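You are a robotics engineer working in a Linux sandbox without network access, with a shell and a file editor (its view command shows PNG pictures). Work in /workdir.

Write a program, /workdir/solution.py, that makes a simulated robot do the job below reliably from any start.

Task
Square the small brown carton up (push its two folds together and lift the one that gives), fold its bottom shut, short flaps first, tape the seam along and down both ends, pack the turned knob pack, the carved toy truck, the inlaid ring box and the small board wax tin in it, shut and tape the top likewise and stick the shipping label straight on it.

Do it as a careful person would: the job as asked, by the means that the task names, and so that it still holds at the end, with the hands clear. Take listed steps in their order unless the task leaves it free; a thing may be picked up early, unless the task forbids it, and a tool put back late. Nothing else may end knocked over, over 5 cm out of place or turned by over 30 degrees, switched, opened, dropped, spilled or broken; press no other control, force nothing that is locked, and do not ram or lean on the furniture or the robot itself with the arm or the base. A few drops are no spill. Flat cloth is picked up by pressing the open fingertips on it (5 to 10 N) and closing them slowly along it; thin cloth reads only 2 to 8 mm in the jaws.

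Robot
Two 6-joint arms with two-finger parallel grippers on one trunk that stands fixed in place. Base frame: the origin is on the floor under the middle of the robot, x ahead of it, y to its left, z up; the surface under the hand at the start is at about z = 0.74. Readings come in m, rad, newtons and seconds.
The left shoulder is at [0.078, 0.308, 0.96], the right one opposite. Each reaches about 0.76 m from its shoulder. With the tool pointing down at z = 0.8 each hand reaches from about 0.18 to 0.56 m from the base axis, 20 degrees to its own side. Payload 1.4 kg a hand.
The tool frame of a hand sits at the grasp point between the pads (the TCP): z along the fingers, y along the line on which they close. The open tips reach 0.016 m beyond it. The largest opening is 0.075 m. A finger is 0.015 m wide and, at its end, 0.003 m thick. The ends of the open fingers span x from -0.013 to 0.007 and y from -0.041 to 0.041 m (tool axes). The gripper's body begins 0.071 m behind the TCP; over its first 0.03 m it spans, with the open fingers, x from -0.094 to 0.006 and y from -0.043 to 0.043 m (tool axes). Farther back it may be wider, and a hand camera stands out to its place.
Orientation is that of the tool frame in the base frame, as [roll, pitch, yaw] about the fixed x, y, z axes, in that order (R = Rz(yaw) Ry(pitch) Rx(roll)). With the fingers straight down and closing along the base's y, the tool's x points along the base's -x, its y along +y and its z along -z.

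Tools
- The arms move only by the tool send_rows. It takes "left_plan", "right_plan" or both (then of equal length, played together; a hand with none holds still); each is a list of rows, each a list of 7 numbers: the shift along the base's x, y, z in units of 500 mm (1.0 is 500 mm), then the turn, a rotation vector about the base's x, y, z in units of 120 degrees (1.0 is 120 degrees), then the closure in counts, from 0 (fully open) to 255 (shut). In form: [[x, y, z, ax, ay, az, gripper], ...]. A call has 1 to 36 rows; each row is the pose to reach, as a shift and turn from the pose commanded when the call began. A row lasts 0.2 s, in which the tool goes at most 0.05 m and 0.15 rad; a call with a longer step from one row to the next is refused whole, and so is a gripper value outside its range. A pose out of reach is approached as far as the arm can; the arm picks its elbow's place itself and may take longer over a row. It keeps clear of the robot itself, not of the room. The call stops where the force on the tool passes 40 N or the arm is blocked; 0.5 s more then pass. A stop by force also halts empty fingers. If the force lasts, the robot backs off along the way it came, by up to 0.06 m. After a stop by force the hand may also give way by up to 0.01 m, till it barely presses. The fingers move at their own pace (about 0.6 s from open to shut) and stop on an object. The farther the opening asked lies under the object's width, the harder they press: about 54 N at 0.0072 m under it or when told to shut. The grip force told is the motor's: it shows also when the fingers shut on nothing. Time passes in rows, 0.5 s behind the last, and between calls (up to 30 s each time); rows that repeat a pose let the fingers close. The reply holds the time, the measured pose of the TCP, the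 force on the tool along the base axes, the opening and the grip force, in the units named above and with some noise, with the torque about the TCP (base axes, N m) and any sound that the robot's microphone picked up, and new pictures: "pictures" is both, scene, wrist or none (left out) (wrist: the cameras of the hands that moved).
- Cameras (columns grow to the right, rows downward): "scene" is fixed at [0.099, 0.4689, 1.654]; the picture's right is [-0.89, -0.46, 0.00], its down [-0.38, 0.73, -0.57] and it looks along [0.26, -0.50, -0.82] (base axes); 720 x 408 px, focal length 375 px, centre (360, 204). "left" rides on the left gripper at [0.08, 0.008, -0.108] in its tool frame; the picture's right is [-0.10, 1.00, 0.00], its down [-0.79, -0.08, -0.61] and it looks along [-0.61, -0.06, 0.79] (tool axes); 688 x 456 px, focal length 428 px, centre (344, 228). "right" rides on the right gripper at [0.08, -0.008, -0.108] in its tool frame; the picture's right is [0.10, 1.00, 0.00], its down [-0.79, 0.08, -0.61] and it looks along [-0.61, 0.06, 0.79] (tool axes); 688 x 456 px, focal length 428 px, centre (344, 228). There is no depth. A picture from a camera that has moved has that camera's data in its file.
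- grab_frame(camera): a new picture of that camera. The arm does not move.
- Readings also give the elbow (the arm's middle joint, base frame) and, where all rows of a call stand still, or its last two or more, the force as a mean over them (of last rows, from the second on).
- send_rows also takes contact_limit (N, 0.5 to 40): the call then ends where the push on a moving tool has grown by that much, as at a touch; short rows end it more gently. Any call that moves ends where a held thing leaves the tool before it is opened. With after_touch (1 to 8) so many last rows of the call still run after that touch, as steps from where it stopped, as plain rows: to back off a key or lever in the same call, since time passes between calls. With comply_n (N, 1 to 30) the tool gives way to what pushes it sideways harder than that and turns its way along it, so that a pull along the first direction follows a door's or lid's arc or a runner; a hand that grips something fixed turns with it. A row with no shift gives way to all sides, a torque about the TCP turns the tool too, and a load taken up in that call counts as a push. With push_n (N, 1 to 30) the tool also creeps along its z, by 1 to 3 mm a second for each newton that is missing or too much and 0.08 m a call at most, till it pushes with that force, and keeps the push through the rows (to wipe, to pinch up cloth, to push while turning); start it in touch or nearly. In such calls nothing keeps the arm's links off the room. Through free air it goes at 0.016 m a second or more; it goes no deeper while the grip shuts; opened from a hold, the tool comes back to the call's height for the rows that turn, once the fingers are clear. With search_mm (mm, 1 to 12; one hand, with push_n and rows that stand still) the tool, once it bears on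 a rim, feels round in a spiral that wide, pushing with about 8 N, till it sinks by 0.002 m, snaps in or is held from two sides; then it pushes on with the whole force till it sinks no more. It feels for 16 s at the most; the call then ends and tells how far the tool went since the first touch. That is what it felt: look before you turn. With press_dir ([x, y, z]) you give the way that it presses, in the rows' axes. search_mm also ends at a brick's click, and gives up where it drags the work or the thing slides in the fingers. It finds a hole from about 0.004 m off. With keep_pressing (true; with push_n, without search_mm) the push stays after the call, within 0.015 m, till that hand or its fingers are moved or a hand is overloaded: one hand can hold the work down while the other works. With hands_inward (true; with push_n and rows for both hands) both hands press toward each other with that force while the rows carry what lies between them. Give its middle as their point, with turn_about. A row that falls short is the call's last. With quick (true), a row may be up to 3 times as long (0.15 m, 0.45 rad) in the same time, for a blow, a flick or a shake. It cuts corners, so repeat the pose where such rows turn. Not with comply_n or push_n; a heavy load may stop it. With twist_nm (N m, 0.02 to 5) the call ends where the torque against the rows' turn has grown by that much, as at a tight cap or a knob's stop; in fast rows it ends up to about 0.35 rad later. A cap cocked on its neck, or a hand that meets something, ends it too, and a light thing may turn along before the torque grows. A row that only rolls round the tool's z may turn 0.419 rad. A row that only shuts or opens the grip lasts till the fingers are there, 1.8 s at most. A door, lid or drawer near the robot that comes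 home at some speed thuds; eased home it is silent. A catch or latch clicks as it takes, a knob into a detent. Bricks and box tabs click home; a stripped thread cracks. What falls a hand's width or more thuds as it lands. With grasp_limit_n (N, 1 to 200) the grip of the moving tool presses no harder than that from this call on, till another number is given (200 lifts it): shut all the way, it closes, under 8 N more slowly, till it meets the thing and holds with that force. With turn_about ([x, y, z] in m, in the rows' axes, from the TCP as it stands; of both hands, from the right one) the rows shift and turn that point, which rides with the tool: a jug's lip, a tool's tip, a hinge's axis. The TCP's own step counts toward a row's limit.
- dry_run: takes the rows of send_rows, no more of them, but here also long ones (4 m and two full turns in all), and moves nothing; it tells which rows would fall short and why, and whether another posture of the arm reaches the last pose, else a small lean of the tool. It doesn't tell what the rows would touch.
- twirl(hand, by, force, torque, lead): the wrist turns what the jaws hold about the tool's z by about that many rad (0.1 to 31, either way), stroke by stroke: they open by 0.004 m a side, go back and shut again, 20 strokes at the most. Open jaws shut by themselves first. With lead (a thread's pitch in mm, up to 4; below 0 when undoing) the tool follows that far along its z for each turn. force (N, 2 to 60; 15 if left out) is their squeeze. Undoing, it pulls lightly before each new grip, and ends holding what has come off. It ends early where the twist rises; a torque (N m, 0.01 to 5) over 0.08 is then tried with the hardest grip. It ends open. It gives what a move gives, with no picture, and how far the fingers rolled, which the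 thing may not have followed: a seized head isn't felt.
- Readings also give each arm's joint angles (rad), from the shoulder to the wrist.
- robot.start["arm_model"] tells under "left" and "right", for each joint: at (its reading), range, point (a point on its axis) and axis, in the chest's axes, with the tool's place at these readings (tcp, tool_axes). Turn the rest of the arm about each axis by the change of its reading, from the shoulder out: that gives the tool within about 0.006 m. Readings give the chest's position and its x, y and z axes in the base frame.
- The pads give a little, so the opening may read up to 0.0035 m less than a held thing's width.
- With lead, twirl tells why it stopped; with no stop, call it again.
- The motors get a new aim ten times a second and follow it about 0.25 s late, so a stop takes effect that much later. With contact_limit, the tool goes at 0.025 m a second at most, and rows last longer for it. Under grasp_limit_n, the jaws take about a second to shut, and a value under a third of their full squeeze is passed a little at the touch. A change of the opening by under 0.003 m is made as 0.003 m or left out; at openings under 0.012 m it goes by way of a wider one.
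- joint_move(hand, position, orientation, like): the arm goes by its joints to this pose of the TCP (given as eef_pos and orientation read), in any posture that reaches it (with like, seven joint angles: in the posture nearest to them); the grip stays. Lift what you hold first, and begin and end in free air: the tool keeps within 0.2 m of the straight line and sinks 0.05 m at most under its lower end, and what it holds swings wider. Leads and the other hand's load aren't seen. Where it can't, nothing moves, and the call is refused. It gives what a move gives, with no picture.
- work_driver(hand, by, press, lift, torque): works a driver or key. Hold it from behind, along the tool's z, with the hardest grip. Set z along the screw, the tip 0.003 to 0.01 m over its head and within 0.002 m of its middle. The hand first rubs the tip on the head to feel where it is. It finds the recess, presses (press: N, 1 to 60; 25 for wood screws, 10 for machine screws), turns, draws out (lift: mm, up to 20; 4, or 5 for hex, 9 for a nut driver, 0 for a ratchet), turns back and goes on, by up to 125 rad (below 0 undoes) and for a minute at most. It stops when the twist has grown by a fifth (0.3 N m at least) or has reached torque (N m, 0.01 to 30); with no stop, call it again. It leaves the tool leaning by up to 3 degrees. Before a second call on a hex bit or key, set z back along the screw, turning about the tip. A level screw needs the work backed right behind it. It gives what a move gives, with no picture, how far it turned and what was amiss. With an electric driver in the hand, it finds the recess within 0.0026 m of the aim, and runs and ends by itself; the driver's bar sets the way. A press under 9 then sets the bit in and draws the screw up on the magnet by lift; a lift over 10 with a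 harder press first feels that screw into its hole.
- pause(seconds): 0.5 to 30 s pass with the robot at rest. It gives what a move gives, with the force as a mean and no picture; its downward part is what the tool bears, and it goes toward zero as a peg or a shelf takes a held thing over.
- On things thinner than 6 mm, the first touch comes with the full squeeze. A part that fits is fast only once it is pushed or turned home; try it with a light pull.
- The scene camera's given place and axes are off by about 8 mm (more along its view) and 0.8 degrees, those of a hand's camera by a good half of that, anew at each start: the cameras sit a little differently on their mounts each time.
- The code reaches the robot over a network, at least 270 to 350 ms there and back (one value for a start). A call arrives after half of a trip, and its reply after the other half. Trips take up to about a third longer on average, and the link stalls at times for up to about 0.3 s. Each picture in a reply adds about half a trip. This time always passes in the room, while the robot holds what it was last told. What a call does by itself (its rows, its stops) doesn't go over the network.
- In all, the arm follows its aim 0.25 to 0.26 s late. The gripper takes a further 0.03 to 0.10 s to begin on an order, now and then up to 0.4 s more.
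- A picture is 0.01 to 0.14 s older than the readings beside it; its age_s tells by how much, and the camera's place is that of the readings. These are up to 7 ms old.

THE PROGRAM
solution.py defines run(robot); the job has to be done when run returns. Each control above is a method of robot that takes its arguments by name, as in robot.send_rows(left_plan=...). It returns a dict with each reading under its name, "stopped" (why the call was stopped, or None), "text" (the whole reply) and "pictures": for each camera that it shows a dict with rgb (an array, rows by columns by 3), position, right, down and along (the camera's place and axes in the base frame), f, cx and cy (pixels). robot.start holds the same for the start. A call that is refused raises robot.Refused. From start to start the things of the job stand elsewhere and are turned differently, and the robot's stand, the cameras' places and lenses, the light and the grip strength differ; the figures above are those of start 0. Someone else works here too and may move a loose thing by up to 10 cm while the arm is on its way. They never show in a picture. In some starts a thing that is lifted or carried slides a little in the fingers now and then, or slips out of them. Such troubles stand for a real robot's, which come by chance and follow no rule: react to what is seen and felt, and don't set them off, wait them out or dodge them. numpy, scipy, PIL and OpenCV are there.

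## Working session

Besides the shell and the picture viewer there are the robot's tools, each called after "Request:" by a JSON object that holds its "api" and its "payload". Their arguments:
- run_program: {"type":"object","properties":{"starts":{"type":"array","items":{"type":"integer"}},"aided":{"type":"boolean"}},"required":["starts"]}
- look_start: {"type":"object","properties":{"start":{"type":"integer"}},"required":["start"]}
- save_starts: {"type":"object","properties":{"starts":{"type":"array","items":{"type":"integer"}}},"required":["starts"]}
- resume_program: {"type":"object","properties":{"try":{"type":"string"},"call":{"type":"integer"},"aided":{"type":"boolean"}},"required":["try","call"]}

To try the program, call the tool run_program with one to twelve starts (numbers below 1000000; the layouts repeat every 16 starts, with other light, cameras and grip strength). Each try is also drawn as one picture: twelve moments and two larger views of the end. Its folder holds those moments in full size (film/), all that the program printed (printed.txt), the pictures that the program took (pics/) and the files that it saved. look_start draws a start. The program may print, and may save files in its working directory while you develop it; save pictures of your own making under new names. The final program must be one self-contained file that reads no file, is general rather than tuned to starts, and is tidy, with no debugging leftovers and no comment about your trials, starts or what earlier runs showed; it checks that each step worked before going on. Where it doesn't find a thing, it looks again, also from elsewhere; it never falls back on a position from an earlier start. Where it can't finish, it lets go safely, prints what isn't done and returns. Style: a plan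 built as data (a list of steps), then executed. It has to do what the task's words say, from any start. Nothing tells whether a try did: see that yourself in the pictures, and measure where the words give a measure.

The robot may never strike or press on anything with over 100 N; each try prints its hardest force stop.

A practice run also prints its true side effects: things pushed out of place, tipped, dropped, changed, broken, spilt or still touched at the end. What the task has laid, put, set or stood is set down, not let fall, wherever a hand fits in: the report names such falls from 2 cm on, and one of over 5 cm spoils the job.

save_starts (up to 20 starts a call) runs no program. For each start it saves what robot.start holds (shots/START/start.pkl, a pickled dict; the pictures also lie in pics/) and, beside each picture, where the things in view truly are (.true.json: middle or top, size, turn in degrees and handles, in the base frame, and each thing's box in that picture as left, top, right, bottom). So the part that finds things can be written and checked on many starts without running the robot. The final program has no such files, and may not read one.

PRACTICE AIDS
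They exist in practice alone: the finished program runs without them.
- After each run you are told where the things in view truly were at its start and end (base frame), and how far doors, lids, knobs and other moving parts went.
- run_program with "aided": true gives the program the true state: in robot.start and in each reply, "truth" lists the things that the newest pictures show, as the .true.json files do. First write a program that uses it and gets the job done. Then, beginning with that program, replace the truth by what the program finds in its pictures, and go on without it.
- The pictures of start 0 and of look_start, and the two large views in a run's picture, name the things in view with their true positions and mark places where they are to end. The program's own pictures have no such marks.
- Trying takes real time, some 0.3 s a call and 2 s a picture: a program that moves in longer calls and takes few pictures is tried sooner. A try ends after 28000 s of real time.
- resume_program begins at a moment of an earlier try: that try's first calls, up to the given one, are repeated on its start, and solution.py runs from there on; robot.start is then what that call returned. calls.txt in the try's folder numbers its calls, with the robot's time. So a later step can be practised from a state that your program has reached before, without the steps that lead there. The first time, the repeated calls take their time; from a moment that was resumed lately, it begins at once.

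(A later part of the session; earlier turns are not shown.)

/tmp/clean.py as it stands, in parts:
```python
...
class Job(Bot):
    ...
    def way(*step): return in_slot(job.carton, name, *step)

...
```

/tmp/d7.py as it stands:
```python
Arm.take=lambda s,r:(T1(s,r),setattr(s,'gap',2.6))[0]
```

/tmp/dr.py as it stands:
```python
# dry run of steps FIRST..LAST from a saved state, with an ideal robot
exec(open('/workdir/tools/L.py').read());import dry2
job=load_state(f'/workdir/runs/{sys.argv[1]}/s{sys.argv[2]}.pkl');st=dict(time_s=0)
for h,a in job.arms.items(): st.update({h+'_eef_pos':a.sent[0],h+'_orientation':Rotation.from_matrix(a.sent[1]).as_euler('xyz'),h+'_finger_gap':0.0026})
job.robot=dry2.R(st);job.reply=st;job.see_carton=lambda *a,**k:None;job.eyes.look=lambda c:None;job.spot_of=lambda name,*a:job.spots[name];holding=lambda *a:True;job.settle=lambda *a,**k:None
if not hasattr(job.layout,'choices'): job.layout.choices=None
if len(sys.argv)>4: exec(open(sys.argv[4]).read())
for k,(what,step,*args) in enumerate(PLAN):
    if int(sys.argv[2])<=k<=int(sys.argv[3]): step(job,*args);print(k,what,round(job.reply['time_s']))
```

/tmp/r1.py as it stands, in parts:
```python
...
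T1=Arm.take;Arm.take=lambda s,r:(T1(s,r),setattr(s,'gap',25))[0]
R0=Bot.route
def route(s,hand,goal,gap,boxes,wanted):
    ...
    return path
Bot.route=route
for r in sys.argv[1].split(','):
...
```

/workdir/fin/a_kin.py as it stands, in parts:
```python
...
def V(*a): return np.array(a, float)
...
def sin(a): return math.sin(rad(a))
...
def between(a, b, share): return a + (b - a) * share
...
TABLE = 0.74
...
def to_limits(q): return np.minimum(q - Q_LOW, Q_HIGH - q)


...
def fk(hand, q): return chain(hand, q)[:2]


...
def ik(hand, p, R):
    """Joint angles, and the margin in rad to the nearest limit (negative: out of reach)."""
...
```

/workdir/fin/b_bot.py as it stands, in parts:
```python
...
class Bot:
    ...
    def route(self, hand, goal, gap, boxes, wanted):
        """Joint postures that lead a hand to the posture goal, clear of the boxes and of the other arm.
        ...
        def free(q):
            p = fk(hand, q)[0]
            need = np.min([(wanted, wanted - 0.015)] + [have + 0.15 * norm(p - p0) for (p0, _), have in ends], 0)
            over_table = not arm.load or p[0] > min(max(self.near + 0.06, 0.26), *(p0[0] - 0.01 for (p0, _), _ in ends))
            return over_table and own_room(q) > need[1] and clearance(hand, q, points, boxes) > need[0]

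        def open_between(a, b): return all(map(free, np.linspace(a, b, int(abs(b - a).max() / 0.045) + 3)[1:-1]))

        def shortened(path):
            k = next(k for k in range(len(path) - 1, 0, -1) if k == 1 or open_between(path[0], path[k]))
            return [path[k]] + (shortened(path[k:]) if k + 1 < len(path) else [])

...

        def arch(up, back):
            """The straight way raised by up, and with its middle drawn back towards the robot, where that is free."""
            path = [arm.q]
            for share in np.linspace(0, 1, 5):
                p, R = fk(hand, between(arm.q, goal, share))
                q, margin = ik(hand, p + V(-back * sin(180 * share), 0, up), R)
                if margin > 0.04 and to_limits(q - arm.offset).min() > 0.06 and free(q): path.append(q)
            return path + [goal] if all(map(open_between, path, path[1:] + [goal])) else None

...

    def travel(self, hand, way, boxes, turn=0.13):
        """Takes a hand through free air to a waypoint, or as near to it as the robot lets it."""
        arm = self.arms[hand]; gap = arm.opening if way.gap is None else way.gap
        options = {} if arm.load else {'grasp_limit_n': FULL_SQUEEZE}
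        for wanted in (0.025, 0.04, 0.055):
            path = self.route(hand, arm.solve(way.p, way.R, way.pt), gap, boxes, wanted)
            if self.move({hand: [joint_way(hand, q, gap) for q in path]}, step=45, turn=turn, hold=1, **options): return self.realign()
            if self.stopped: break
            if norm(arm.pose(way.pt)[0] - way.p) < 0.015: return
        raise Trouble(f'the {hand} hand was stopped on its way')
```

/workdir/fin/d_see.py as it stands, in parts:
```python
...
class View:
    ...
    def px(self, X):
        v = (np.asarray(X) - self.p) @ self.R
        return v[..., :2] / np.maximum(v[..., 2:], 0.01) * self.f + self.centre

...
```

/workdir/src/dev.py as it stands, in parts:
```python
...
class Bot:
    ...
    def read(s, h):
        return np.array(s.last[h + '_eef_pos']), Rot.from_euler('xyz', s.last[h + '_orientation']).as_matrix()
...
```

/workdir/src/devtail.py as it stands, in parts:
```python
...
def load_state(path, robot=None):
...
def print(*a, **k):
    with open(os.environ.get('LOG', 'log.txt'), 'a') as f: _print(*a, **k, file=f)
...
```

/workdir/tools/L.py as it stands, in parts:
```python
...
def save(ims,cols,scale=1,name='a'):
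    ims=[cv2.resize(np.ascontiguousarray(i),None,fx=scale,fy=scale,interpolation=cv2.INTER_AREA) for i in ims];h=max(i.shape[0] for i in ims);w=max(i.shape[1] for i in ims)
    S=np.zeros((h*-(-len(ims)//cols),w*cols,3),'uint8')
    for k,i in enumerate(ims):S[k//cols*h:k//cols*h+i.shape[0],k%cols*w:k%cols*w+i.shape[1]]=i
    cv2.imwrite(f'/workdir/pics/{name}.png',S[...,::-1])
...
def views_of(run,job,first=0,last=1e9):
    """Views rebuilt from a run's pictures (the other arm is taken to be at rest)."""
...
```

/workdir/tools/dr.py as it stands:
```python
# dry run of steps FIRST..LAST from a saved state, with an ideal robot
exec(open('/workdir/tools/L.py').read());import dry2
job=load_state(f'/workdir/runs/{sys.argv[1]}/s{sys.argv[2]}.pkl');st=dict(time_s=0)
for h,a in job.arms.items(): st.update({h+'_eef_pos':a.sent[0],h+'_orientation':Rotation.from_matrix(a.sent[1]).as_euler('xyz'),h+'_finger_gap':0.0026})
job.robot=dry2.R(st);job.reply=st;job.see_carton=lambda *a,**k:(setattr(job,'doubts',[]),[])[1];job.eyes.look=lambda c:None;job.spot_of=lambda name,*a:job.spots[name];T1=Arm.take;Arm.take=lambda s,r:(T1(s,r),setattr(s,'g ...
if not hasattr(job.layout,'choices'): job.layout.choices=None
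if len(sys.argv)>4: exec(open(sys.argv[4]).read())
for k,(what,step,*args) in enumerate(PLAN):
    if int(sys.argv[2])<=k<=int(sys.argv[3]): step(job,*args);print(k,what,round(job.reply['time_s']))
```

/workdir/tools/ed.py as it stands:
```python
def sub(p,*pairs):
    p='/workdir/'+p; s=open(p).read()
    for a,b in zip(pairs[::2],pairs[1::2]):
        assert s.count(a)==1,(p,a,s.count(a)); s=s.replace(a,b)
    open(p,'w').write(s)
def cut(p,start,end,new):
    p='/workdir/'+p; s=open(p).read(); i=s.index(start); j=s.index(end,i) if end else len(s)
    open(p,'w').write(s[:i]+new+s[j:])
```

```bash
cd /workdir && python3 - <<'E'
exec(open('/workdir/tools/ed.py').read())
cut('fin/b_bot.py',"        def arch(up, back):","        trees = ",'''        def arch(up, back, roundness):
            """The straight way raised by up, and with its middle drawn back towards the robot, where that is free."""
            path = [arm.q]
            for share in (0, 0.08, 0.25, 0.5, 0.75, 0.92, 1):
                p, R = fk(hand, between(arm.q, goal, share))
                q, margin = ik(hand, p + V(-back * sin(180 * share), 0, up * sin(180 * share) ** roundness), R)
                if margin > 0.04 and to_limits(q - arm.offset).min() > 0.06 and free(q): path.append(q)
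            return path + [goal] if all(map(open_between, path, path[1:] + [goal])) else None

        if open_between(arm.q, goal): return [goal]
        for form in itertools.product(np.arange(0.03, 0.22, 0.03), (0, 0.06, 0.12), (0.5, 0)):
            path = arch(*form)
            if path: return shortened(path)
''')
E
(python3 /tmp/r1.py 81,73,91,76 >/tmp/o1 & python3 /tmp/r1.py 74,78,77,63,88 > /tmp/o2; wait; cat /tmp/o1 /tmp/o2); cat fin/k_pack.py fin/l_label.py
```

```text
81 go [2 z337 x0.46-0.55 y-0.63 1s] back [3 z297 x0.29-0.51 y-0.63 0s]
73 go [3 z358 x0.41-0.57 y-0.53 1s] back [4 z307 x0.29-0.45 y-0.53 0s]
91 go [2 z335 x0.39-0.56 y-0.54 1s] back [4 z304 x0.28-0.40 y-0.54 0s]
76 go [2 z334 x0.41-0.57 y-0.55 1s] back [3 z323 x0.30-0.46 y-0.55 0s]
74 go [3 z327 x0.41-0.57 y-0.55 1s] back [4 z298 x0.28-0.42 y-0.55 0s]
78 go [3 z328 x0.41-0.54 y-0.54 1s] back [3 z322 x0.30-0.44 y-0.55 1s]
77 go [2 z335 x0.39-0.56 y-0.55 1s] back [3 z313 x0.29-0.42 y-0.55 0s]
63 go [2 z304 x0.40-0.56 y-0.54 1s] back [4 z317 x0.30-0.46 y-0.54 0s]
88 go [3 z327 x0.41-0.57 y-0.54 1s] back [3 z319 x0.30-0.46 y-0.54 0s]

# ---------------------------------------------------------------- packing

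# The hand only just fits into the carton, and the short flaps swing down to 40 mm above its floor, so the taller things go
# in the middle. A slot gives the thing's x, y and z there, the hand's lean along and across the carton that keeps it off
# the walls, where on the thing it is held (how far along and how high), and how far it sways out past its neighbours.
SLOTS = {'knob pack': (-16, 42, 0, -4, 22, 12, 32, 0), 'toy truck': (-14, -20, 0, -2, 0, 7, 34, 0),
         'ring box': (-4, 26, 36, -1, 13, 0, 32, 0), 'wax tin': (74, 19, 0, 40, 11, -2, 28, 3)}
BESIDE, INSIDE, OVER_FLAPS = 25, 65, 200    # mm above the floor


def held_at(name): return V(SLOTS[name][5], 0, SLOTS[name][6])


def in_slot(carton, name, gap=None, up=0, aside=ZERO):
    """The waypoint at which a held thing stands on one of its bottom edges in its slot, or up mm on the way there."""
    at, (x, y, z, lean, cant, _, _, sway) = carton.frame, SLOTS[name]
    x, lean = V(x, lean) + sway * min(max(up, 0) / BESIDE, 1)
    x, y, lean, cant = between(V(x, y, lean, cant), V(min(x, 55), 10, max(lean, 5), 8), np.interp(up, (INSIDE, OVER_FLAPS), (0, 1)))
    edge = V(0, math.copysign(GOODS[name][1] / 2, cant), 0)
    place = V(x, y, 2 * BOARD + up + z * (1 - up / OVER_FLAPS)) + aside - edge + Rx(cant) @ (edge + held_at(name))
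    return Way(at(*place), at.R @ Rx(cant) @ tool(0, lean), gap, pt=ZERO)


def packing_take(job, name):
    """A function of a spot: the awkwardness, hand and grip of the best way to take a thing from there for its slot.

    Only the right hand reaches into the carton.
    """
    room, takes = job.room(name), grips(name, SLOTS[name][3:4], held_at(name))
    return lambda spot: min(((awkwardness(room, 'right', name, spot, grip), 'right', grip) for grip in takes), key=lambda t: t[0])


def hand_over(job, name):
    """Moves a thing to where the right hand can take it for its slot: first between the arms, then to the right."""
    def move(about, further): return best_move(job, name, free_spots(job, name, about, range(-180, 180, 30)), further)

    def direct():
        take = packing_take(job, name)
        return lambda spot: take(spot)[0]

    def by_right():
        at_once, room = direct(), job.room(name)
        return lambda spot: min(at_once(spot), 2.5 + min(awkwardness(room, 'right', name, spot, grip) for grip in grips(name, (10, 30))))

    middle = V(max(0.28, job.near + 0.05), 0.12)
    if by_right()(job.spots[name]) > 4.5 and move(middle, by_right())[0] > 5.5:
        clear_away(job, on_table(*middle).origin + np.vstack([disc(r, 20) for r in (20, 50)]) / 1000, [other for other in GOODS if other != name])
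    for about, further in ((middle, by_right), (V(0.33, -0.2), direct)):
        cost = further()(job.spots[name])
        if cost > 4.5 or (cost > 2.2 and move(about, further())[0] < cost - 1.2): carry(job, name, lambda: move(about, further()))


def lower_in(job, name, hand):
    """Lowers the thing in a hand into its slot and lets it go. Where it meets something, it tries beside that."""
    arm, outward = job.arms[hand], np.sign(V(*SLOTS[name][:2], 0))
    def way(*step): return in_slot(job.carton, name, *step)

    for aside in outward * V((0, 0, 0), (3, 6, 0), (5, -6, 0)):
        job.move({hand: way(None, OVER_FLAPS, aside)}, step=20, hold=1); job.settle(hand)
        job.move({hand: way(None, INSIDE, aside)}, step=12, hold=1); job.settle(hand)
        job.move({hand: [way(None, BESIDE, aside), way(None, 3, aside)]}, step=6, hold=1)
        job.log_text(f'{name} miss {fmt(job.carton.frame.local(arm.pose(ZERO)[0]) - job.carton.frame.local(way(None, 3, aside).p))}')
        if arm.pose(ZERO)[0][2] < way(None, 15).p[2] or not arm.holds(): break
    arm.release()
    job.move({hand: way(None, -2, aside)}, step=4, hold=1)
    job.move({hand: way(min(arm.gap + 9, 75), 0, aside)}, hold=3)
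    job.move({hand: [way(None, BESIDE, aside), way(None, INSIDE, aside), way(None, OVER_FLAPS)]}, step=14)


def fell_in(job, name):
    """Looks for a thing that has slipped out of the hand, and tells whether it lies in the carton."""
    def off_opening(): return outside(job.carton.frame.local(on_table(*job.spots[name]).origin)[:2], V(LENGTH, WIDTH) / 2)
    try:
        job.find(name)
    except Trouble:
        if off_opening() < 60: return True
        raise
    return off_opening() < 0


def pack(job, name):
    def choose():
        hand_over(job, name)
        return packing_take(job, name)(job.spots[name])

    for _ in range(4):
        bring_back(job)
        hand, _ = pick(job, name, choose)
        kept = bring(job, name, hand, in_slot(job.carton, name, None, OVER_FLAPS))
        if kept: lower_in(job, name, hand)
        if kept or fell_in(job, name):
            del job.spots[name]
            return job.see_carton(hand)
    raise Trouble(f'the {name} keeps slipping')

# ---------------------------------------------------------------- labelling

def labelling(job, room, spot):
    holds = [Labelling.suited(room, carton=job.carton.but(spot=spot), feeder=job.spots['feeder'], roll=roll) for roll in (90, -90)]
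    return min(holds, key=lambda hold: hold.left_over)


def make_way_to_label(job):
    """Slides the carton aside where it stands too near the feeder."""
    tried = []
    for aside in np.arange(0, 0.13, 0.025):
        tried.append(labelling(job, fixtures(job), job.carton.spot - V(0, aside, 0)))
        if tried[-1].left_over < 1: break
    hold = min(tried, key=lambda hold: hold.left_over)
    slide(job, Turning, hold.carton.spot, lambda job: labelling(job, fixtures(job), job.carton.spot).left_over < 1.2)


def peel(job, hold):
    """Pinches the label's end and peels it off the feeder."""
    for hold.deeper in (0, 3, -3, 6):
        spot, views = job.see_label(hold.feeder, job.boxes())
        if spot is None: spot, _ = job.see_label(feeder(views + [job.eyes.look('scene')], job.near, job.sides[1]), job.boxes())
        if spot is None: continue
        job.spots['feeder'] = hold.feeder = spot
        job.gather({'left': hold.peel(0, 36).back(40)})
        job.move({'left': hold.peel(0, 36)}, step=8, hold=1); job.settle('left')
        job.move({'left': hold.peel(0)}, hold=3)
        job.log_text(f'gap {job.left.gap:.2f}')
        if 0.05 < job.left.gap < 1:
            job.move({'left': [hold.peel(share) for share in (0.25, 0.5, 1)]}, step=5, hold=1)
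            job.see_carton('right')
            hold.carton = job.carton
            job.go('left', hold.lay(55))
            if job.left.gap > 0.15 or fit_label([job.eyes.look('scene')], spot, (8, 4))[1] < 0.6: return
        else:
            job.move({'left': hold.peel(0, 36)}, hold=2)
            job.withdraw({'left': hold.peel(0, 36).back(45)}, step=8)
    raise Trouble('the label cannot be taken')


def straighten(job, hold):
    """Holds the label over the carton, and takes out what it is seen to hang askew or aside."""
    x = V(hold.HALF - LABEL[1] * cos(55), 0, job.carton.rim + LABEL[1] * sin(55), 0, 45)
    for _ in range(2):
        job.go('left', hold.lay(55)); job.settle('left')
        sides = [job.carton.frame.along(ahead, -0.5, 1) for ahead in (0.1, 0.7)]
        views = list(job.tour('right', hold.hanging(x)[0][:1] * 2, job.boxes() + hold.hanging(x), (0.2, 0.32), sides))
        seen, share = fit_outline(views, hold.hanging, x, V(8, 8, 8, 8, 6), (20, 12, 6, 4), field=paper)
        job.log_hang(seen - x, share, views, hold.hanging(seen))
        if share < 0.4 or (abs(seen[1]) < 9 and abs(seen[3]) < 3): return
        hold.aside, hold.askew = hold.aside + seen[1], hold.askew + seen[3]
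    job.move({'left': hold.lay(55)}, step=8, hold=1)


def dab(job, hold, x, y):
    job.move({'right': hold.dab(x, y, 12)})
    job.move({'right': [hold.dab(x, y, 3), *(hold.dab(x, y, 0, force) for force in (2, 4, 6))]}, step=5, hold=1)


def label(job):
    hold = labelling(job, job.room('carton'), job.carton.spot)
    job.log_hold(hold)
    job.rest('right')
    peel(job, hold)
    straighten(job, hold)
    job.move({'left': [hold.lay(angle) for angle in (40, 25, 7)]}, step=5, hold=1)
    with contextlib.suppress(Trouble):
        job.travel('right', hold.dab(50, 0, 35), job.boxes())
        dab(job, hold, 25, 0)
    job.move({'left': hold.lay(7, 14)}, hold=2)
    job.withdraw({'left': hold.lay(7, 14).back(35)}, step=5)
    job.withdraw({'right': job.right.goal().back(0, 35)})
    job.rest('left')


def press_label(job):
    """Presses the whole label down, from the end that is stuck already to the one that was held."""
    hold = labelling(job, job.room('carton'), job.carton.spot)
    def seen():
        views = job.see_carton('right')
        return fit_outline(views, hold.hanging, V(-hold.HALF, 0, job.carton.rim + BOARD, 0, 0), V(10, 10, 0.5, 8, 0.5), (24, 14, 6, 4), field=paper)

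    (start, aside, _, askew, _), share = seen()
    if share < 0.5: raise Trouble('the label is not to be seen on the carton')
    hold.carton = job.carton
    job.go('right', hold.dab(45, 0, 25))
    for k, along in enumerate(np.linspace(LABEL[1] - 9, 7, 7)):
        for across in (-26, 0, 26)[::(-1) ** k]:
            x, y, _ = V(start, aside, 0) + Rz(askew) @ V(along, across, 0)
            dab(job, hold, x, y)
            job.move({'right': hold.dab(x, y, 10)})
    job.withdraw({'right': job.right.goal().back(0, 40)})
    x, share = seen()
    job.log_text(f'label lies {fmt(x, 1)} {share:.2f}')
    if share < 0.5 or abs(x[3]) > 8: raise Trouble('the label does not lie straight')
```

```bash
cd /workdir && python3 - <<'E'
exec(open('/workdir/tools/ed.py').read())
cut('fin/b_bot.py',"        def arch(up, back, roundness):","        trees = ",'''        if open_between(arm.q, goal): return [goal]
''')
sub('fin/b_bot.py','''    def travel(self, hand, way, boxes, turn=0.13):''','''    def lowest_route(self, hand, *demands):
        """Of several routes, the one that keeps what the hand holds lowest."""
        arm, paths = self.arms[hand], [self.route(hand, *demands)]
        def height(path): return max(p[2] + R[2] @ arm.load[0] for p, R in (fk(hand, q) for q in np.vstack(np.linspace([arm.q, *path[:-1]], path, 5))))

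        with contextlib.suppress(NoWay):
            while arm.load and len(paths[0]) > 1 and len(paths) < 10: paths.append(self.route(hand, *demands))
        return min(paths, key=height) if arm.load else paths[0]

    def travel(self, hand, way, boxes, turn=0.13):''',"path = self.route(hand, arm.solve","path = self.lowest_route(hand, arm.solve")
E
sed -i 's/R0=Bot.route/R0=Bot.lowest_route/; s/^Bot.route=route/Bot.lowest_route=route/' /tmp/r1.py
(python3 /tmp/r1.py 81,73,91,76 >/tmp/o1 & python3 /tmp/r1.py 74,78,77,63,88 > /tmp/o2; wait; cat /tmp/o1 /tmp/o2)
```

```text
81 go [3 z186 x0.44-0.56 y-0.64 4s] back [3 z291 x0.29-0.46 y-0.67 4s]
73 go [3 z201 x0.41-0.60 y-0.55 3s] back [2 z291 x0.29-0.53 y-0.53 4s]
91 go [2 z185 x0.39-0.55 y-0.54 4s] back [3 z292 x0.23-0.45 y-0.54 4s]
76 go [3 z193 x0.39-0.56 y-0.55 2s] back [3 z291 x0.30-0.52 y-0.62 4s]
74 go [3 z195 x0.41-0.61 y-0.55 2s] back [2 z293 x0.28-0.52 y-0.55 3s]
78 go [2 z226 x0.32-0.53 y-0.55 2s] back [3 z291 x0.30-0.57 y-0.54 4s]
77 go [2 z184 x0.39-0.56 y-0.66 3s] back [3 z292 x0.29-0.41 y-0.57 4s]
63 go [2 z183 x0.33-0.56 y-0.54 3s] back [2 z291 x0.30-0.41 y-0.54 4s]
88 go [2 z205 x0.31-0.56 y-0.55 3s] back [2 z291 x0.30-0.56 y-0.54 5s]
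```

```bash
cd /workdir && python3 - <<'E'
exec(open('/workdir/tools/ed.py').read())
cut('fin/b_bot.py',"    def lowest_route(","    def travel(",'''    def lowest_route(self, hand, *demands):
        """A route; with a thing in the hand, the one of several on which that goes the shortest and lowest way."""
        arm, paths = self.arms[hand], [self.route(hand, *demands)]

        def exposure(path):
            postures = np.vstack([np.linspace(a, b, 5) for a, b in zip([arm.q, *path], path)])
            P = np.array([p + R @ arm.load[0] for p, R in (fk(hand, q) for q in postures)])
            return (P[1:, 2] - TABLE) ** 2 @ norm(np.diff(P, axis=0), axis=1)

        if not arm.load or len(paths[0]) == 1: return paths[0]
        with contextlib.suppress(NoWay):
            while len(paths) < 10: paths.append(self.route(hand, *demands))
        return min(paths, key=exposure)

''')
E
(python3 /tmp/r1.py 81,73,91,76 >/tmp/o1 & python3 /tmp/r1.py 74,78,77,63,88 > /tmp/o2; wait; cat /tmp/o1 /tmp/o2); python3 tools/dr.py 102_start91 9 12 2>&1 | tail -5;  cat tools/b.sh
```

```text
81 go [2 z192 x0.46-0.55 y-0.63 4s] back [3 z294 x0.29-0.54 y-0.65 4s]
73 go [3 z201 x0.41-0.60 y-0.55 3s] back [2 z291 x0.29-0.53 y-0.53 4s]
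91 go [2 z185 x0.39-0.55 y-0.54 3s] back [3 z292 x0.23-0.45 y-0.54 4s]
76 go [3 z193 x0.39-0.56 y-0.55 2s] back [4 z344 x0.28-0.44 y-0.55 4s]
74 go [3 z222 x0.41-0.58 y-0.55 2s] back [2 z293 x0.28-0.52 y-0.55 3s]
78 go [2 z237 x0.41-0.54 y-0.54 2s] back [3 z291 x0.23-0.41 y-0.54 4s]
77 go [2 z201 x0.39-0.56 y-0.55 3s] back [3 z314 x0.29-0.39 y-0.55 4s]
63 go [3 z188 x0.40-0.57 y-0.57 3s] back [2 z301 x0.30-0.45 y-0.54 4s]
88 go [3 z207 x0.41-0.57 y-0.59 3s] back [2 z291 x0.30-0.56 y-0.54 5s]
  ring box miss [-0 -0 -2]
11 pack the ring box 177
  wax  #400 0.6 l20[550 141 -145][313 120 -180]
  wax tin miss [3 1 -0]
12 pack the wax tin 239
#!/bin/bash
# b.sh FIRST LAST TRACE [resume run] [extra file]
cd /workdir; cat fin/*.py src/devtail.py $5 > solution.py; echo "FIRST, LAST, TRACE, RESUME = $1, $2, [$3], '$4'" >> solution.py; python3 -m py_compile solution.py
```

```bash
cd /workdir && ls runs/102_start73/pics/*.png | sed 's/.*\///' | sort -n | tail -42 | tr '\n' ' '; python3 - <<'E'
exec(open('/workdir/tools/L.py').read())
j=load_state('runs/102_start73/fail.pkl'); print(j.T['red tape gun'], j.spots, j.gun_home, j.sides, j.near)
vs=views_of('102_start73',j,600)
g=V(*j.T['red tape gun']['centre']); out=[]
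for v in vs:
    u=v.px(g)
    if (g-v.p)@v.R[:,2]>0.1 and 30<u[0]<650 and 20<u[1]<330: out.append(v.rgb)
print(len(out)); save(out[-9:],3,0.7)
E
```

```text
689_right.png 691_right.png 692_scene.png 696_right.png 698_scene.png 700_right.png 702_right.png 704_right.png 707_right.png 709_right.png 711_right.png 716_left.png 718_left.png 720_right.png 722_right.png 723_scene.png 727_right.png 729_scene.png 731_right.png 733_right.png 735_right.png 738_right.png 740_right.png 743_right.png 748_left.png 750_left.png 752_right.png 754_right.png 755_scene.png 758_right.png 760_scene.png 762_right.png 764_right.png 766_right.png 768_right.png 770_right.png 772_right.png 777_left.png 779_left.png 781_right.png 783_right.png 784_scene.png {'name': 'red tape gun', 'centre': [0.593, -0.558, 0.767], 'size': [0.307, 0.125, 0.058], 'yaw': 121.0, 'tilt': 176, 'foot_top_z': [0.727, 0.808], 'handles': [[0.626, -0.647, 0.761]]} {'feeder': array([   0.56128825,    0.11838697, -112.80365845]), 'leaflet': array([ 0.70502754, -0.22030442,  5.        ]), 'gun': array([ 0.38722966, -0.54381405, 50.60673131])} [ 0.47707694 -0.50323237  1.08452512] [np.float64(-0.752), np.float64(0.45200000000000107)] 0.23400000000000015
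16
```

View /workdir/pics/a.png

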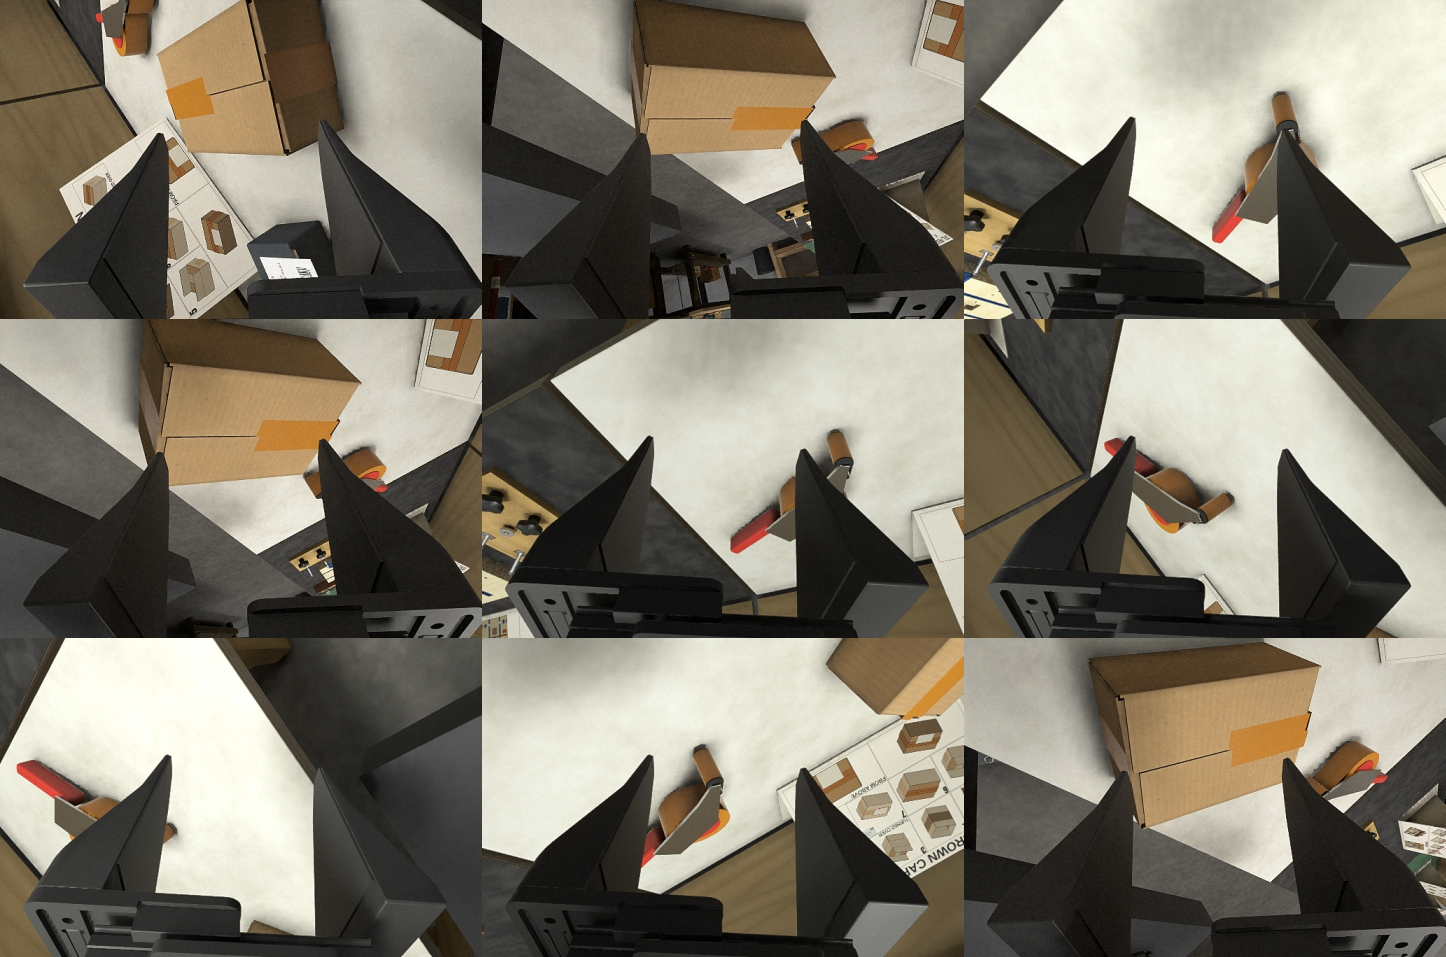

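```bash
cd /workdir && mkdir -p bak/fin_1905 && cp fin/*.py bak/fin_1905/ && bash tools/b.sh 0 20 "2,3,6,7,8,9,10,11,12,15,17" && python3 tools/dr.py 102_start76 3 5 /tmp/d7.py 2>&1 | tail -2 | cut -c1-200
```

```text
  LongFolding -2 51 35 24 -74 39 -1 -47 | 0.1
  [-2 -1] [-0.2 -1.2] [-2 -1];  [39 23] [-0.1 -0.3] [-13 -12];  [86 45] [-0.1 -0.3] [-11 -1];  [115 84] [-0.2 -0.5] [-8 14];5 fold the long bottom flaps 82
```

Request:
{"api": "run_program", "payload": {"starts": [99,115,100,98,97,101,109,107,96,102,103,66], "aided": true}}

```text
start 99: the program ran to its end; ended at 2006 s after 802 calls; force stops 0; side effects: none; picture: runs/103_start99/film.png
truly, at the start (base frame, m): turned knob pack middle [0.52, 0.119, 0.758], turned -159.0 degrees; small brown carton inside top [0.262, -0.26, 0.818], turned -66.0 degrees; carved toy truck middle [0.278, -0.017, 0.759], turned 30.0 degrees; inlaid ring box middle [0.394, 0.002, 0.759], turned -19.0 degrees; small board wax tin middle [0.284, 0.165, 0.755], turned -17.0 degrees; shipping label middle [0.488, -0.011, 0.815], turned -88.0 degrees; small brown carton left wall middle [0.288, -0.209, 0.748], turned to 2.0 degrees (shut 90.0, open 0.0); small brown carton left top flap middle [0.365, -0.174, 0.748], turned to 0.0 degrees (shut 90.0, open 0.0); small brown carton front top flap middle [0.383, -0.205, 0.742], turned to 0.0 degrees (shut 90.0, open 0.0); small brown carton left bottom flap middle [0.21, -0.244, 0.748], turned to 0.0 degrees (shut 90.0, open 0.0); small brown carton front bottom flap middle [0.221, -0.278, 0.742], turned to 0.0 degrees (shut 90.0, open 0.0); small brown carton back wall middle [0.364, -0.378, 0.751], turned to 178.0 degrees (shut 90.0, open 0.0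); small brown carton back top flap middle [0.445, -0.341, 0.751], turned to 0.0 degrees (shut 90.0, open 0.0); small brown carton back bottom flap middle [0.283, -0.414, 0.751], turned to 0.0 degrees (shut 90.0, open 0.0); label feeder middle [0.514, -0.01, 0.777], turned -88.0 degrees; carton leaflet middle [0.665, -0.323, 0.873], turned -87.0 degrees
truly, at the end (base frame, m): small brown carton middle [0.438, -0.112, 0.792], turned -47.0 degrees; shipping label middle [0.383, -0.168, 0.845], turned -137.0 degrees; red tape gun middle [0.355, -0.57, 0.769], turned -19.0 degrees; small brown carton back top flap middle [0.358, -0.195, 0.843], turned to 90.2 degrees (shut 90.0, open 0.0); small brown carton back wall middle [0.33, -0.221, 0.792], turned to 92.3 degrees (shut 90.0, open 0.0); small brown carton right top flap middle [0.433, -0.221, 0.839], turned to 90.0 degrees (shut 90.0, open 0.0); small brown carton right wall middle [0.46, -0.248, 0.792], turned to 87.7 degrees (shut 90.0, open 0.0); small brown carton front top flap middle [0.41, -0.138, 0.843], turned to 90.3 degrees (shut 90.0, open 0.0); small brown carton left top flap middle [0.335, -0.111, 0.838], turned to 91.5 degrees (shut 90.0, open 0.0); small brown carton left wall middle [0.308, -0.085, 0.792], turned to 87.7 degrees (shut 90.0, open 0.0)
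truly, parts that move: small brown carton left wall turns from 90 (shut) to 0 (open) degrees: 2 at the start, 2 to 135 on the way, 87.7 at the end; small brown carton left top flap turns from 90 (shut) to 0 (open) degrees: 0 at the start, -0.1 to 152.1 on the way, 91.5 at the end; small brown carton front top flap turns from 90 (shut) to 0 (open) degrees: 0 at the start, -16.1 to 90.4 on the way, 90.3 at the end; small brown carton left bottom flap turns from 90 (shut) to 0 (open) degrees: 0 at the start, -0.1 to 153.6 on the way, 89.7 at the end; small brown carton front bottom flap turns from 90 (shut) to 0 (open) degrees: 0 at the start, -2 to 90.4 on the way, 90 at the end; small brown carton back wall turns from 90 (shut) to 0 (open) degrees: 178 at the start, 45 to 178 on the way, 92.3 at the end; small brown carton back top flap turns from 90 (shut) to 0 (open) degrees: 0 at the start, -0.9 to 90.4 on the way, 90.2 at the end; small brown carton back bottom flap turns from 90 (shut) to 0 (open) degrees: 0 at the start, -7.5 to 90.4 on the way, 90 at the end
done

start 115: the simulator could not run this start; take another

start 100: the program ran to its end; ended at 2059 s after 842 calls; force stops 0; side effects: none; picture: runs/103_start100/film.png
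truly, at the start (base frame, m): turned knob pack middle [0.507, 0.102, 0.758], turned 6.0 degrees; small brown carton inside top [0.513, -0.194, 0.818], turned -120.0 degrees; carved toy truck middle [0.375, 0.083, 0.759], turned -32.0 degrees; inlaid ring box middle [0.643, 0.096, 0.759], turned 84.0 degrees; small board wax tin middle [0.384, -0.074, 0.755], turned 106.0 degrees; shipping label middle [0.706, -0.079, 0.815], turned -91.0 degrees; small brown carton back bottom flap middle [0.399, -0.301, 0.751], turned to 0.0 degrees (shut 90.0, open 0.0); small brown carton front bottom flap middle [0.475, -0.172, 0.742], turned to 0.0 degrees (shut 90.0, open 0.0); small brown carton left bottom flap middle [0.496, -0.143, 0.748], turned to 0.0 degrees (shut 90.0, open 0.0); small brown carton back wall middle [0.475, -0.346, 0.751], turned to 178.0 degrees (shut 90.0, open 0.0); small brown carton left wall middle [0.569, -0.186, 0.748], turned to 2.0 degrees (shut 90.0, open 0.0); small brown carton back top flap middle [0.552, -0.391, 0.751], turned to 0.0 degrees (shut 90.0, open 0.0); small brown carton front top flap middle [0.628, -0.261, 0.742], turned to 0.0 degrees (shut 90.0, open 0.0); small brown carton left top flap middle [0.642, -0.229, 0.748], turned to 0.0 degrees (shut 90.0, open 0.0)
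truly, at the end (base frame, m): small brown carton middle [0.477, -0.04, 0.792], turned -43.0 degrees; shipping label middle [0.426, -0.101, 0.845], turned -132.0 degrees; small brown carton back wall middle [0.373, -0.154, 0.792], turned to 90.6 degrees (shut 90.0, open 0.0); small brown carton back top flap middle [0.399, -0.126, 0.843], turned to 90.2 degrees (shut 90.0, open 0.0); small brown carton right top flap middle [0.479, -0.148, 0.839], turned to 90.0 degrees (shut 90.0, open 0.0); small brown carton right wall middle [0.507, -0.173, 0.792], turned to 89.4 degrees (shut 90.0, open 0.0); small brown carton left top flap middle [0.372, -0.047, 0.838], turned to 91.1 degrees (shut 90.0, open 0.0); small brown carton front top flap middle [0.451, -0.068, 0.843], turned to 90.3 degrees (shut 90.0, open 0.0)
truly, parts that move: small brown carton back bottom flap turns from 90 (shut) to 0 (open) degrees: 0 at the start, -10.2 to 90.6 on the way, 90 at the end; small brown carton front bottom flap turns from 90 (shut) to 0 (open) degrees: 0 at the start, -2.2 to 90.6 on the way, 90 at the end; small brown carton left bottom flap turns from 90 (shut) to 0 (open) degrees: 0 at the start, 0 to 157.4 on the way, 89.8 at the end; small brown carton back wall turns from 90 (shut) to 0 (open) degrees: 178 at the start, 45 to 178 on the way, 90.6 at the end; small brown carton left wall turns from 90 (shut) to 0 (open) degrees: 2 at the start, 2 to 135 on the way, 89.4 at the end; small brown carton back top flap turns from 90 (shut) to 0 (open) degrees: 0 at the start, 0 to 90.4 on the way, 90.2 at the end; small brown carton front top flap turns from 90 (shut) to 0 (open) degrees: 0 at the start, -13.9 to 90.4 on the way, 90.3 at the end; small brown carton left top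 flap turns from 90 (shut) to 0 (open) degrees: 0 at the start, 0 to 151.1 on the way, 91.1 at the end
done

start 98: the program ran to its end; ended at 1950 s after 796 calls; force stops 0; side effects: none; picture: runs/103_start98/film.png
truly, at the start (base frame, m): turned knob pack middle [0.403, 0.207, 0.758], turned 122.0 degrees; small brown carton inside top [0.483, -0.236, 0.818], turned -116.0 degrees; carved toy truck middle [0.49, 0.038, 0.759], turned -88.0 degrees; inlaid ring box middle [0.458, -0.061, 0.759], turned 90.0 degrees; small board wax tin middle [0.343, -0.04, 0.755], turned 71.0 degrees; shipping label middle [0.638, 0.081, 0.815], turned -111.0 degrees; small brown carton back bottom flap middle [0.378, -0.352, 0.751], turned to 0.0 degrees (shut 90.0, open 0.0); small brown carton front bottom flap middle [0.443, -0.217, 0.742], turned to 0.0 degrees (shut 90.0, open 0.0); small brown carton left bottom flap middle [0.462, -0.187, 0.748], turned to 0.0 degrees (shut 90.0, open 0.0); small brown carton back wall middle [0.458, -0.39, 0.751], turned to 178.0 degrees (shut 90.0, open 0.0); small brown carton left wall middle [0.538, -0.224, 0.748], turned to 2.0 degrees (shut 90.0, open 0.0); small brown carton back top flap middle [0.538, -0.429, 0.751], turned to 0.0 degrees (shut 90.0, open 0.0); small brown carton front top flap middle [0.603, -0.294, 0.742], turned to 0.0 degrees (shut 90.0, open 0.0); small brown carton left top flap middle [0.615, -0.26, 0.748], turned to 0.0 degrees (shut 90.0, open 0.0)
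truly, at the end (base frame, m): small brown carton middle [0.462, -0.071, 0.792], turned -42.0 degrees; shipping label middle [0.416, -0.131, 0.845], turned -132.0 degrees; small brown carton back wall middle [0.364, -0.189, 0.792], turned to 92.3 degrees (shut 90.0, open 0.0); small brown carton back top flap middle [0.39, -0.161, 0.843], turned to 90.2 degrees (shut 90.0, open 0.0); small brown carton right top flap middle [0.467, -0.18, 0.839], turned to 90.0 degrees (shut 90.0, open 0.0); small brown carton right wall middle [0.497, -0.204, 0.792], turned to 87.7 degrees (shut 90.0, open 0.0); small brown carton left top flap middle [0.359, -0.08, 0.837], turned to 93.3 degrees (shut 90.0, open 0.0); small brown carton front top flap middle [0.437, -0.099, 0.843], turned to 90.3 degrees (shut 90.0, open 0.0); small brown carton left wall middle [0.33, -0.056, 0.792], turned to 87.7 degrees (shut 90.0, open 0.0)
truly, parts that move: small brown carton back bottom flap turns from 90 (shut) to 0 (open) degrees: 0 at the start, -9.1 to 90.4 on the way, 90 at the end; small brown carton front bottom flap turns from 90 (shut) to 0 (open) degrees: 0 at the start, -2.3 to 90.4 on the way, 90 at the end; small brown carton left bottom flap turns from 90 (shut) to 0 (open) degrees: 0 at the start, 0 to 151.3 on the way, 89.7 at the end; small brown carton back wall turns from 90 (shut) to 0 (open) degrees: 178 at the start, 45 to 178 on the way, 92.3 at the end; small brown carton left wall turns from 90 (shut) to 0 (open) degrees: 2 at the start, 2 to 135 on the way, 87.7 at the end; small brown carton back top flap turns from 90 (shut) to 0 (open) degrees: 0 at the start, 0 to 90.4 on the way, 90.2 at the end; small brown carton front top flap turns from 90 (shut) to 0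 (open) degrees: 0 at the start, -10.2 to 90.4 on the way, 90.3 at the end; small brown carton left top flap turns from 90 (shut) to 0 (open) degrees: 0 at the start, 0 to 155.1 on the way, 93.3 at the end
done

start 97: the program ran to its end; ended at 2081 s after 837 calls; force stops 0; side effects: none; picture: runs/103_start97/film.png
truly, at the start (base frame, m): small brown carton middle [0.367, -0.212, 0.742], turned -95.0 degrees; turned knob pack middle [0.403, 0.174, 0.758], turned 168.0 degrees; small brown carton inside top [0.322, -0.208, 0.818], turned -95.0 degrees; carved toy truck middle [0.285, 0.207, 0.759], turned 125.0 degrees; inlaid ring box middle [0.349, 0.029, 0.759], turned 31.0 degrees; small board wax tin middle [0.249, 0.034, 0.755], turned -74.0 degrees; shipping label middle [0.474, 0.021, 0.815], turned -66.0 degrees; small brown carton left bottom flap middle [0.285, -0.169, 0.748], turned to 0.0 degrees (shut 90.0, open 0.0); small brown carton front bottom flap middle [0.278, -0.204, 0.742], turned to 0.0 degrees (shut 90.0, open 0.0); small brown carton left wall middle [0.37, -0.177, 0.748], turned to 2.0 degrees (shut 90.0, open 0.0); label feeder middle [0.497, 0.031, 0.777], turned -66.0 degrees; small brown carton back bottom flap middle [0.264, -0.353, 0.751], turned to 0.0 degrees (shut 90.0, open 0.0); small brown carton left top flap middle [0.455, -0.186, 0.748], turned to 0.0 degrees (shut 90.0, open 0.0); small brown carton back wall middle [0.352, -0.362, 0.751], turned to 178.0 degrees (shut 90.0, open 0.0); small brown carton front top flap middle [0.455, -0.221, 0.742], turned to 0.0 degrees (shut 90.0, open 0.0); small brown carton back top flap middle [0.441, -0.37, 0.751], turned to 0.0 degrees (shut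 90.0, open 0.0)
truly, at the end (base frame, m): small brown carton middle [0.462, -0.113, 0.792], turned -41.0 degrees; turned knob pack middle [0.428, -0.138, 0.764], turned 139.0 degrees; shipping label middle [0.412, -0.172, 0.845], turned -131.0 degrees; small brown carton back wall middle [0.366, -0.233, 0.792], turned to 92.3 degrees (shut 90.0, open 0.0); small brown carton back top flap middle [0.391, -0.205, 0.843], turned to 90.2 degrees (shut 90.0, open 0.0); small brown carton right top flap middle [0.469, -0.222, 0.839], turned to 90.0 degrees (shut 90.0, open 0.0); red tape gun middle [0.451, -0.587, 0.769], turned 4.0 degrees; small brown carton right wall middle [0.499, -0.246, 0.792], turned to 87.7 degrees (shut 90.0, open 0.0); small brown carton left top flap middle [0.359, -0.124, 0.838], turned to 92.3 degrees (shut 90.0, open 0.0); small brown carton back bottom flap middle [0.391, -0.205, 0.742], turned to 90.0 degrees (shut 90.0, open 0.0); small brown carton front top flap middle [0.437, -0.142, 0.843], turned to 90.3 degrees (shut 90.0, open 0.0); small brown carton left wall middle [0.329, -0.101, 0.792], turned to 87.7 degrees (shut 90.0, open 0.0)
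truly, parts that move: small brown carton left bottom flap turns from 90 (shut) to 0 (open) degrees: 0 at the start, 0 to 151.5 on the way, 89.8 at the end; small brown carton front bottom flap turns from 90 (shut) to 0 (open) degrees: 0 at the start, -3.4 to 90.4 on the way, 90 at the end; small brown carton left wall turns from 90 (shut) to 0 (open) degrees: 2 at the start, 2 to 135 on the way, 87.7 at the end; small brown carton back bottom flap turns from 90 (shut) to 0 (open) degrees: 0 at the start, -9.6 to 90.4 on the way, 90 at the end; small brown carton left top flap turns from 90 (shut) to 0 (open) degrees: 0 at the start, 0 to 154 on the way, 92.3 at the end; small brown carton back wall turns from 90 (shut) to 0 (open) degrees: 178 at the start, 45 to 178 on the way, 92.3 at the end; small brown carton front top flap turns from 90 (shut) to 0 (open) degrees: 0 at the start, -12.7 to 90.4 on the way, 90.3 at the end; small brown carton back top flap turns from 90 (shut) to 0 (open) degrees: 0 at the start, 0 to 90.4 on the way, 90.2 at the end
done

start 101: the program ran to its end; ended at 2117 s after 841 calls; force stops 0; side effects: none; picture: runs/103_start101/film.png
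truly, at the start (base frame, m): turned knob pack middle [0.393, 0.264, 0.758], turned 19.0 degrees; small brown carton inside top [0.321, -0.202, 0.818], turned -100.0 degrees; carved toy truck middle [0.366, 0.133, 0.759], turned -175.0 degrees; inlaid ring box middle [0.39, -0.049, 0.759], turned 95.0 degrees; small board wax tin middle [0.306, 0.038, 0.755], turned 174.0 degrees; shipping label middle [0.52, 0.082, 0.815], turned -101.0 degrees; small brown carton left wall middle [0.371, -0.176, 0.748], turned to 2.0 degrees (shut 90.0, open 0.0); small brown carton back wall middle [0.338, -0.358, 0.751], turned to 178.0 degrees (shut 90.0, open 0.0); small brown carton front top flap middle [0.452, -0.226, 0.742], turned to 0.0 degrees (shut 90.0, open 0.0); small brown carton left top flap middle [0.455, -0.191, 0.748], turned to 0.0 degrees (shut 90.0, open 0.0); small brown carton front bottom flap middle [0.277, -0.195, 0.742], turned to 0.0 degrees (shut 90.0, open 0.0); small brown carton left bottom flap middle [0.287, -0.161, 0.748], turned to 0.0 degrees (shut 90.0, open 0.0); small brown carton back top flap middle [0.426, -0.374, 0.751], turned to 0.0 degrees (shut 90.0, open 0.0); small brown carton back bottom flap middle [0.251, -0.342, 0.751], turned to 0.0 degrees (shut 90.0, open 0.0); red tape gun middle [0.469, -0.523, 0.769], turned 13.0 degrees; carton leaflet middle [0.764, -0.268, 0.873], turned -89.0 degrees
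truly, at the end (base frame, m): small brown carton middle [0.459, -0.055, 0.792], turned -41.0 degrees; shipping label middle [0.408, -0.116, 0.845], turned -130.0 degrees; red tape gun middle [0.467, -0.524, 0.769], turned 13.0 degrees; small brown carton back wall middle [0.363, -0.175, 0.792], turned to 92.1 degrees (shut 90.0, open 0.0); small brown carton back top flap middle [0.388, -0.146, 0.843], turned to 90.2 degrees (shut 90.0, open 0.0); small brown carton right top flap middle [0.466, -0.164, 0.839], turned to 90.0 degrees (shut 90.0, open 0.0); small brown carton right wall middle [0.496, -0.188, 0.792], turned to 87.9 degrees (shut 90.0, open 0.0); small brown carton left top flap middle [0.356, -0.066, 0.837], turned to 93.5 degrees (shut 90.0, open 0.0); small brown carton front top flap middle [0.434, -0.084, 0.843], turned to 90.3 degrees (shut 90.0, open 0.0); small brown carton left wall middle [0.326, -0.042, 0.792], turned to 87.9 degrees (shut 90.0, open 0.0)
truly, parts that move: small brown carton left wall turns from 90 (shut) to 0 (open) degrees: 2 at the start, 2 to 135 on the way, 87.9 at the end; small brown carton back wall turns from 90 (shut) to 0 (open) degrees: 178 at the start, 45 to 178 on the way, 92.1 at the end; small brown carton front top flap turns from 90 (shut) to 0 (open) degrees: 0 at the start, -15.2 to 90.4 on the way, 90.3 at the end; small brown carton left top flap turns from 90 (shut) to 0 (open) degrees: 0 at the start, 0 to 155.6 on the way, 93.5 at the end; small brown carton front bottom flap turns from 90 (shut) to 0 (open) degrees: 0 at the start, -2.5 to 90.4 on the way, 90 at the end; small brown carton left bottom flap turns from 90 (shut) to 0 (open) degrees: 0 at the start, 0 to 152.3 on the way, 89.7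 at the end; small brown carton back top flap turns from 90 (shut) to 0 (open) degrees: 0 at the start, 0 to 90.4 on the way, 90.2 at the end; small brown carton back bottom flap turns from 90 (shut) to 0 (open) degrees: 0 at the start, -10.1 to 90.4 on the way, 90 at the end
done

start 109: the program ran to its end; ended at 989 s after 380 calls; force stops 0; side effects: none; picture: runs/103_start109/film.png
truly, at the start (base frame, m): small brown carton middle [0.418, -0.194, 0.742], turned -73.0 degrees; turned knob pack middle [0.492, 0.197, 0.758], turned -53.0 degrees; small brown carton inside top [0.375, -0.207, 0.818], turned -73.0 degrees; carved toy truck middle [0.309, 0.204, 0.759], turned 162.0 degrees; inlaid ring box middle [0.356, 0.04, 0.759], turned 169.0 degrees; small board wax tin middle [0.272, 0.062, 0.755], turned 69.0 degrees; shipping label middle [0.509, 0.012, 0.815], turned -59.0 degrees; small brown carton left bottom flap middle [0.326, -0.185, 0.748], turned to 0.0 degrees (shut 90.0, open 0.0); small brown carton front bottom flap middle [0.333, -0.22, 0.742], turned to 0.0 degrees (shut 90.0, open 0.0); small brown carton left wall middle [0.408, -0.161, 0.748], turned to 2.0 degrees (shut 90.0, open 0.0); small brown carton back bottom flap middle [0.376, -0.364, 0.751], turned to 0.0 degrees (shut 90.0, open 0.0); small brown carton back wall middle [0.461, -0.338, 0.751], turned to 178.0 degrees (shut 90.0, open 0.0); small brown carton left top flap middle [0.489, -0.136, 0.748], turned to 0.0 degrees (shut 90.0, open 0.0); small brown carton front top flap middle [0.503, -0.169, 0.742], turned to 0.0 degrees (shut 90.0, open 0.0); small brown carton back top flap middle [0.546, -0.312, 0.751], turned to 0.0 degrees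 (shut 90.0, open 0.0); label feeder middle [0.531, 0.025, 0.777], turned -59.0 degrees
truly, at the end (base frame, m): small brown carton middle [0.288, -0.129, 0.866], turned -63.0 degrees; turned knob pack middle [0.492, 0.197, 0.758], turned -53.0 degrees; small brown carton inside top [0.356, -0.094, 0.911], turned -63.0 degrees; carved toy truck middle [0.309, 0.204, 0.759], turned 162.0 degrees; inlaid ring box middle [0.357, 0.058, 0.759], turned -174.0 degrees; small board wax tin middle [0.272, 0.062, 0.755], turned 69.0 degrees; shipping label middle [0.509, 0.012, 0.815], turned -59.0 degrees; small brown carton front bottom flap middle [0.314, -0.116, 0.942], turned to 49.1 degrees (shut 90.0, open 0.0); small brown carton left bottom flap middle [0.323, -0.032, 0.911], turned to 92.9 degrees (shut 90.0, open 0.0); small brown carton back bottom flap middle [0.402, -0.078, 0.941], turned to 50.6 degrees (shut 90.0, open 0.0); small brown carton right bottom flap middle [0.393, -0.162, 0.912], turned to 92.2 degrees (shut 90.0, open 0.0); small brown carton left wall middle [0.307, 0.003, 0.866], turned to 87.4 degrees (shut 90.0, open 0.0); small brown carton right wall middle [0.409, -0.196, 0.866], turned to 87.4 degrees (shut 90.0, open 0.0); small brown carton back wall middle [0.428, -0.065, 0.866], turned to 92.6 degrees (shut 90.0, open 0.0); small brown carton front top flap middle [0.288, -0.129, 0.778], turned to 0.5 degrees (shut 90.0, open 0.0); small brown carton left top flap middle [0.307, 0.002, 0.782], turned to 0.5 degrees (shut 90.0, open 0.0)
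truly, parts that move: small brown carton left bottom flap turns from 90 (shut) to 0 (open) degrees: 0 at the start, 0 to 154.1 on the way, 92.9 at the end; small brown carton front bottom flap turns from 90 (shut) to 0 (open) degrees: 0 at the start, -2.6 to 85.1 on the way, 49.1 at the end; small brown carton left wall turns from 90 (shut) to 0 (open) degrees: 2 at the start, 2 to 135 on the way, 87.4 at the end; small brown carton back bottom flap turns from 90 (shut) to 0 (open) degrees: 0 at the start, -9 to 87.2 on the way, 50.6 at the end; small brown carton back wall turns from 90 (shut) to 0 (open) degrees: 178 at the start, 45 to 178 on the way, 92.6 at the end; small brown carton left top flap turns from 90 (shut) to 0 (open) degrees: 0 at the start, 0 to 0.5 on the way, 0.5 at the end; small brown carton front top flap turns from 90 (shut) to 0 (open) degrees: 0 at the start, 0 to 0.9 on the way, 0.5 at the end; small brown carton back top flap turns from 90 (shut) to 0 (open) degrees: 0 at the start, 0 to 1.9 on the way, 1.1 at the end
FAILED 6 tape the bottom #379: the gun is not to be seen

start 107: the program ran to its end; ended at 1752 s after 720 calls; force stops 0; side effects: none; picture: runs/103_start107/film.png
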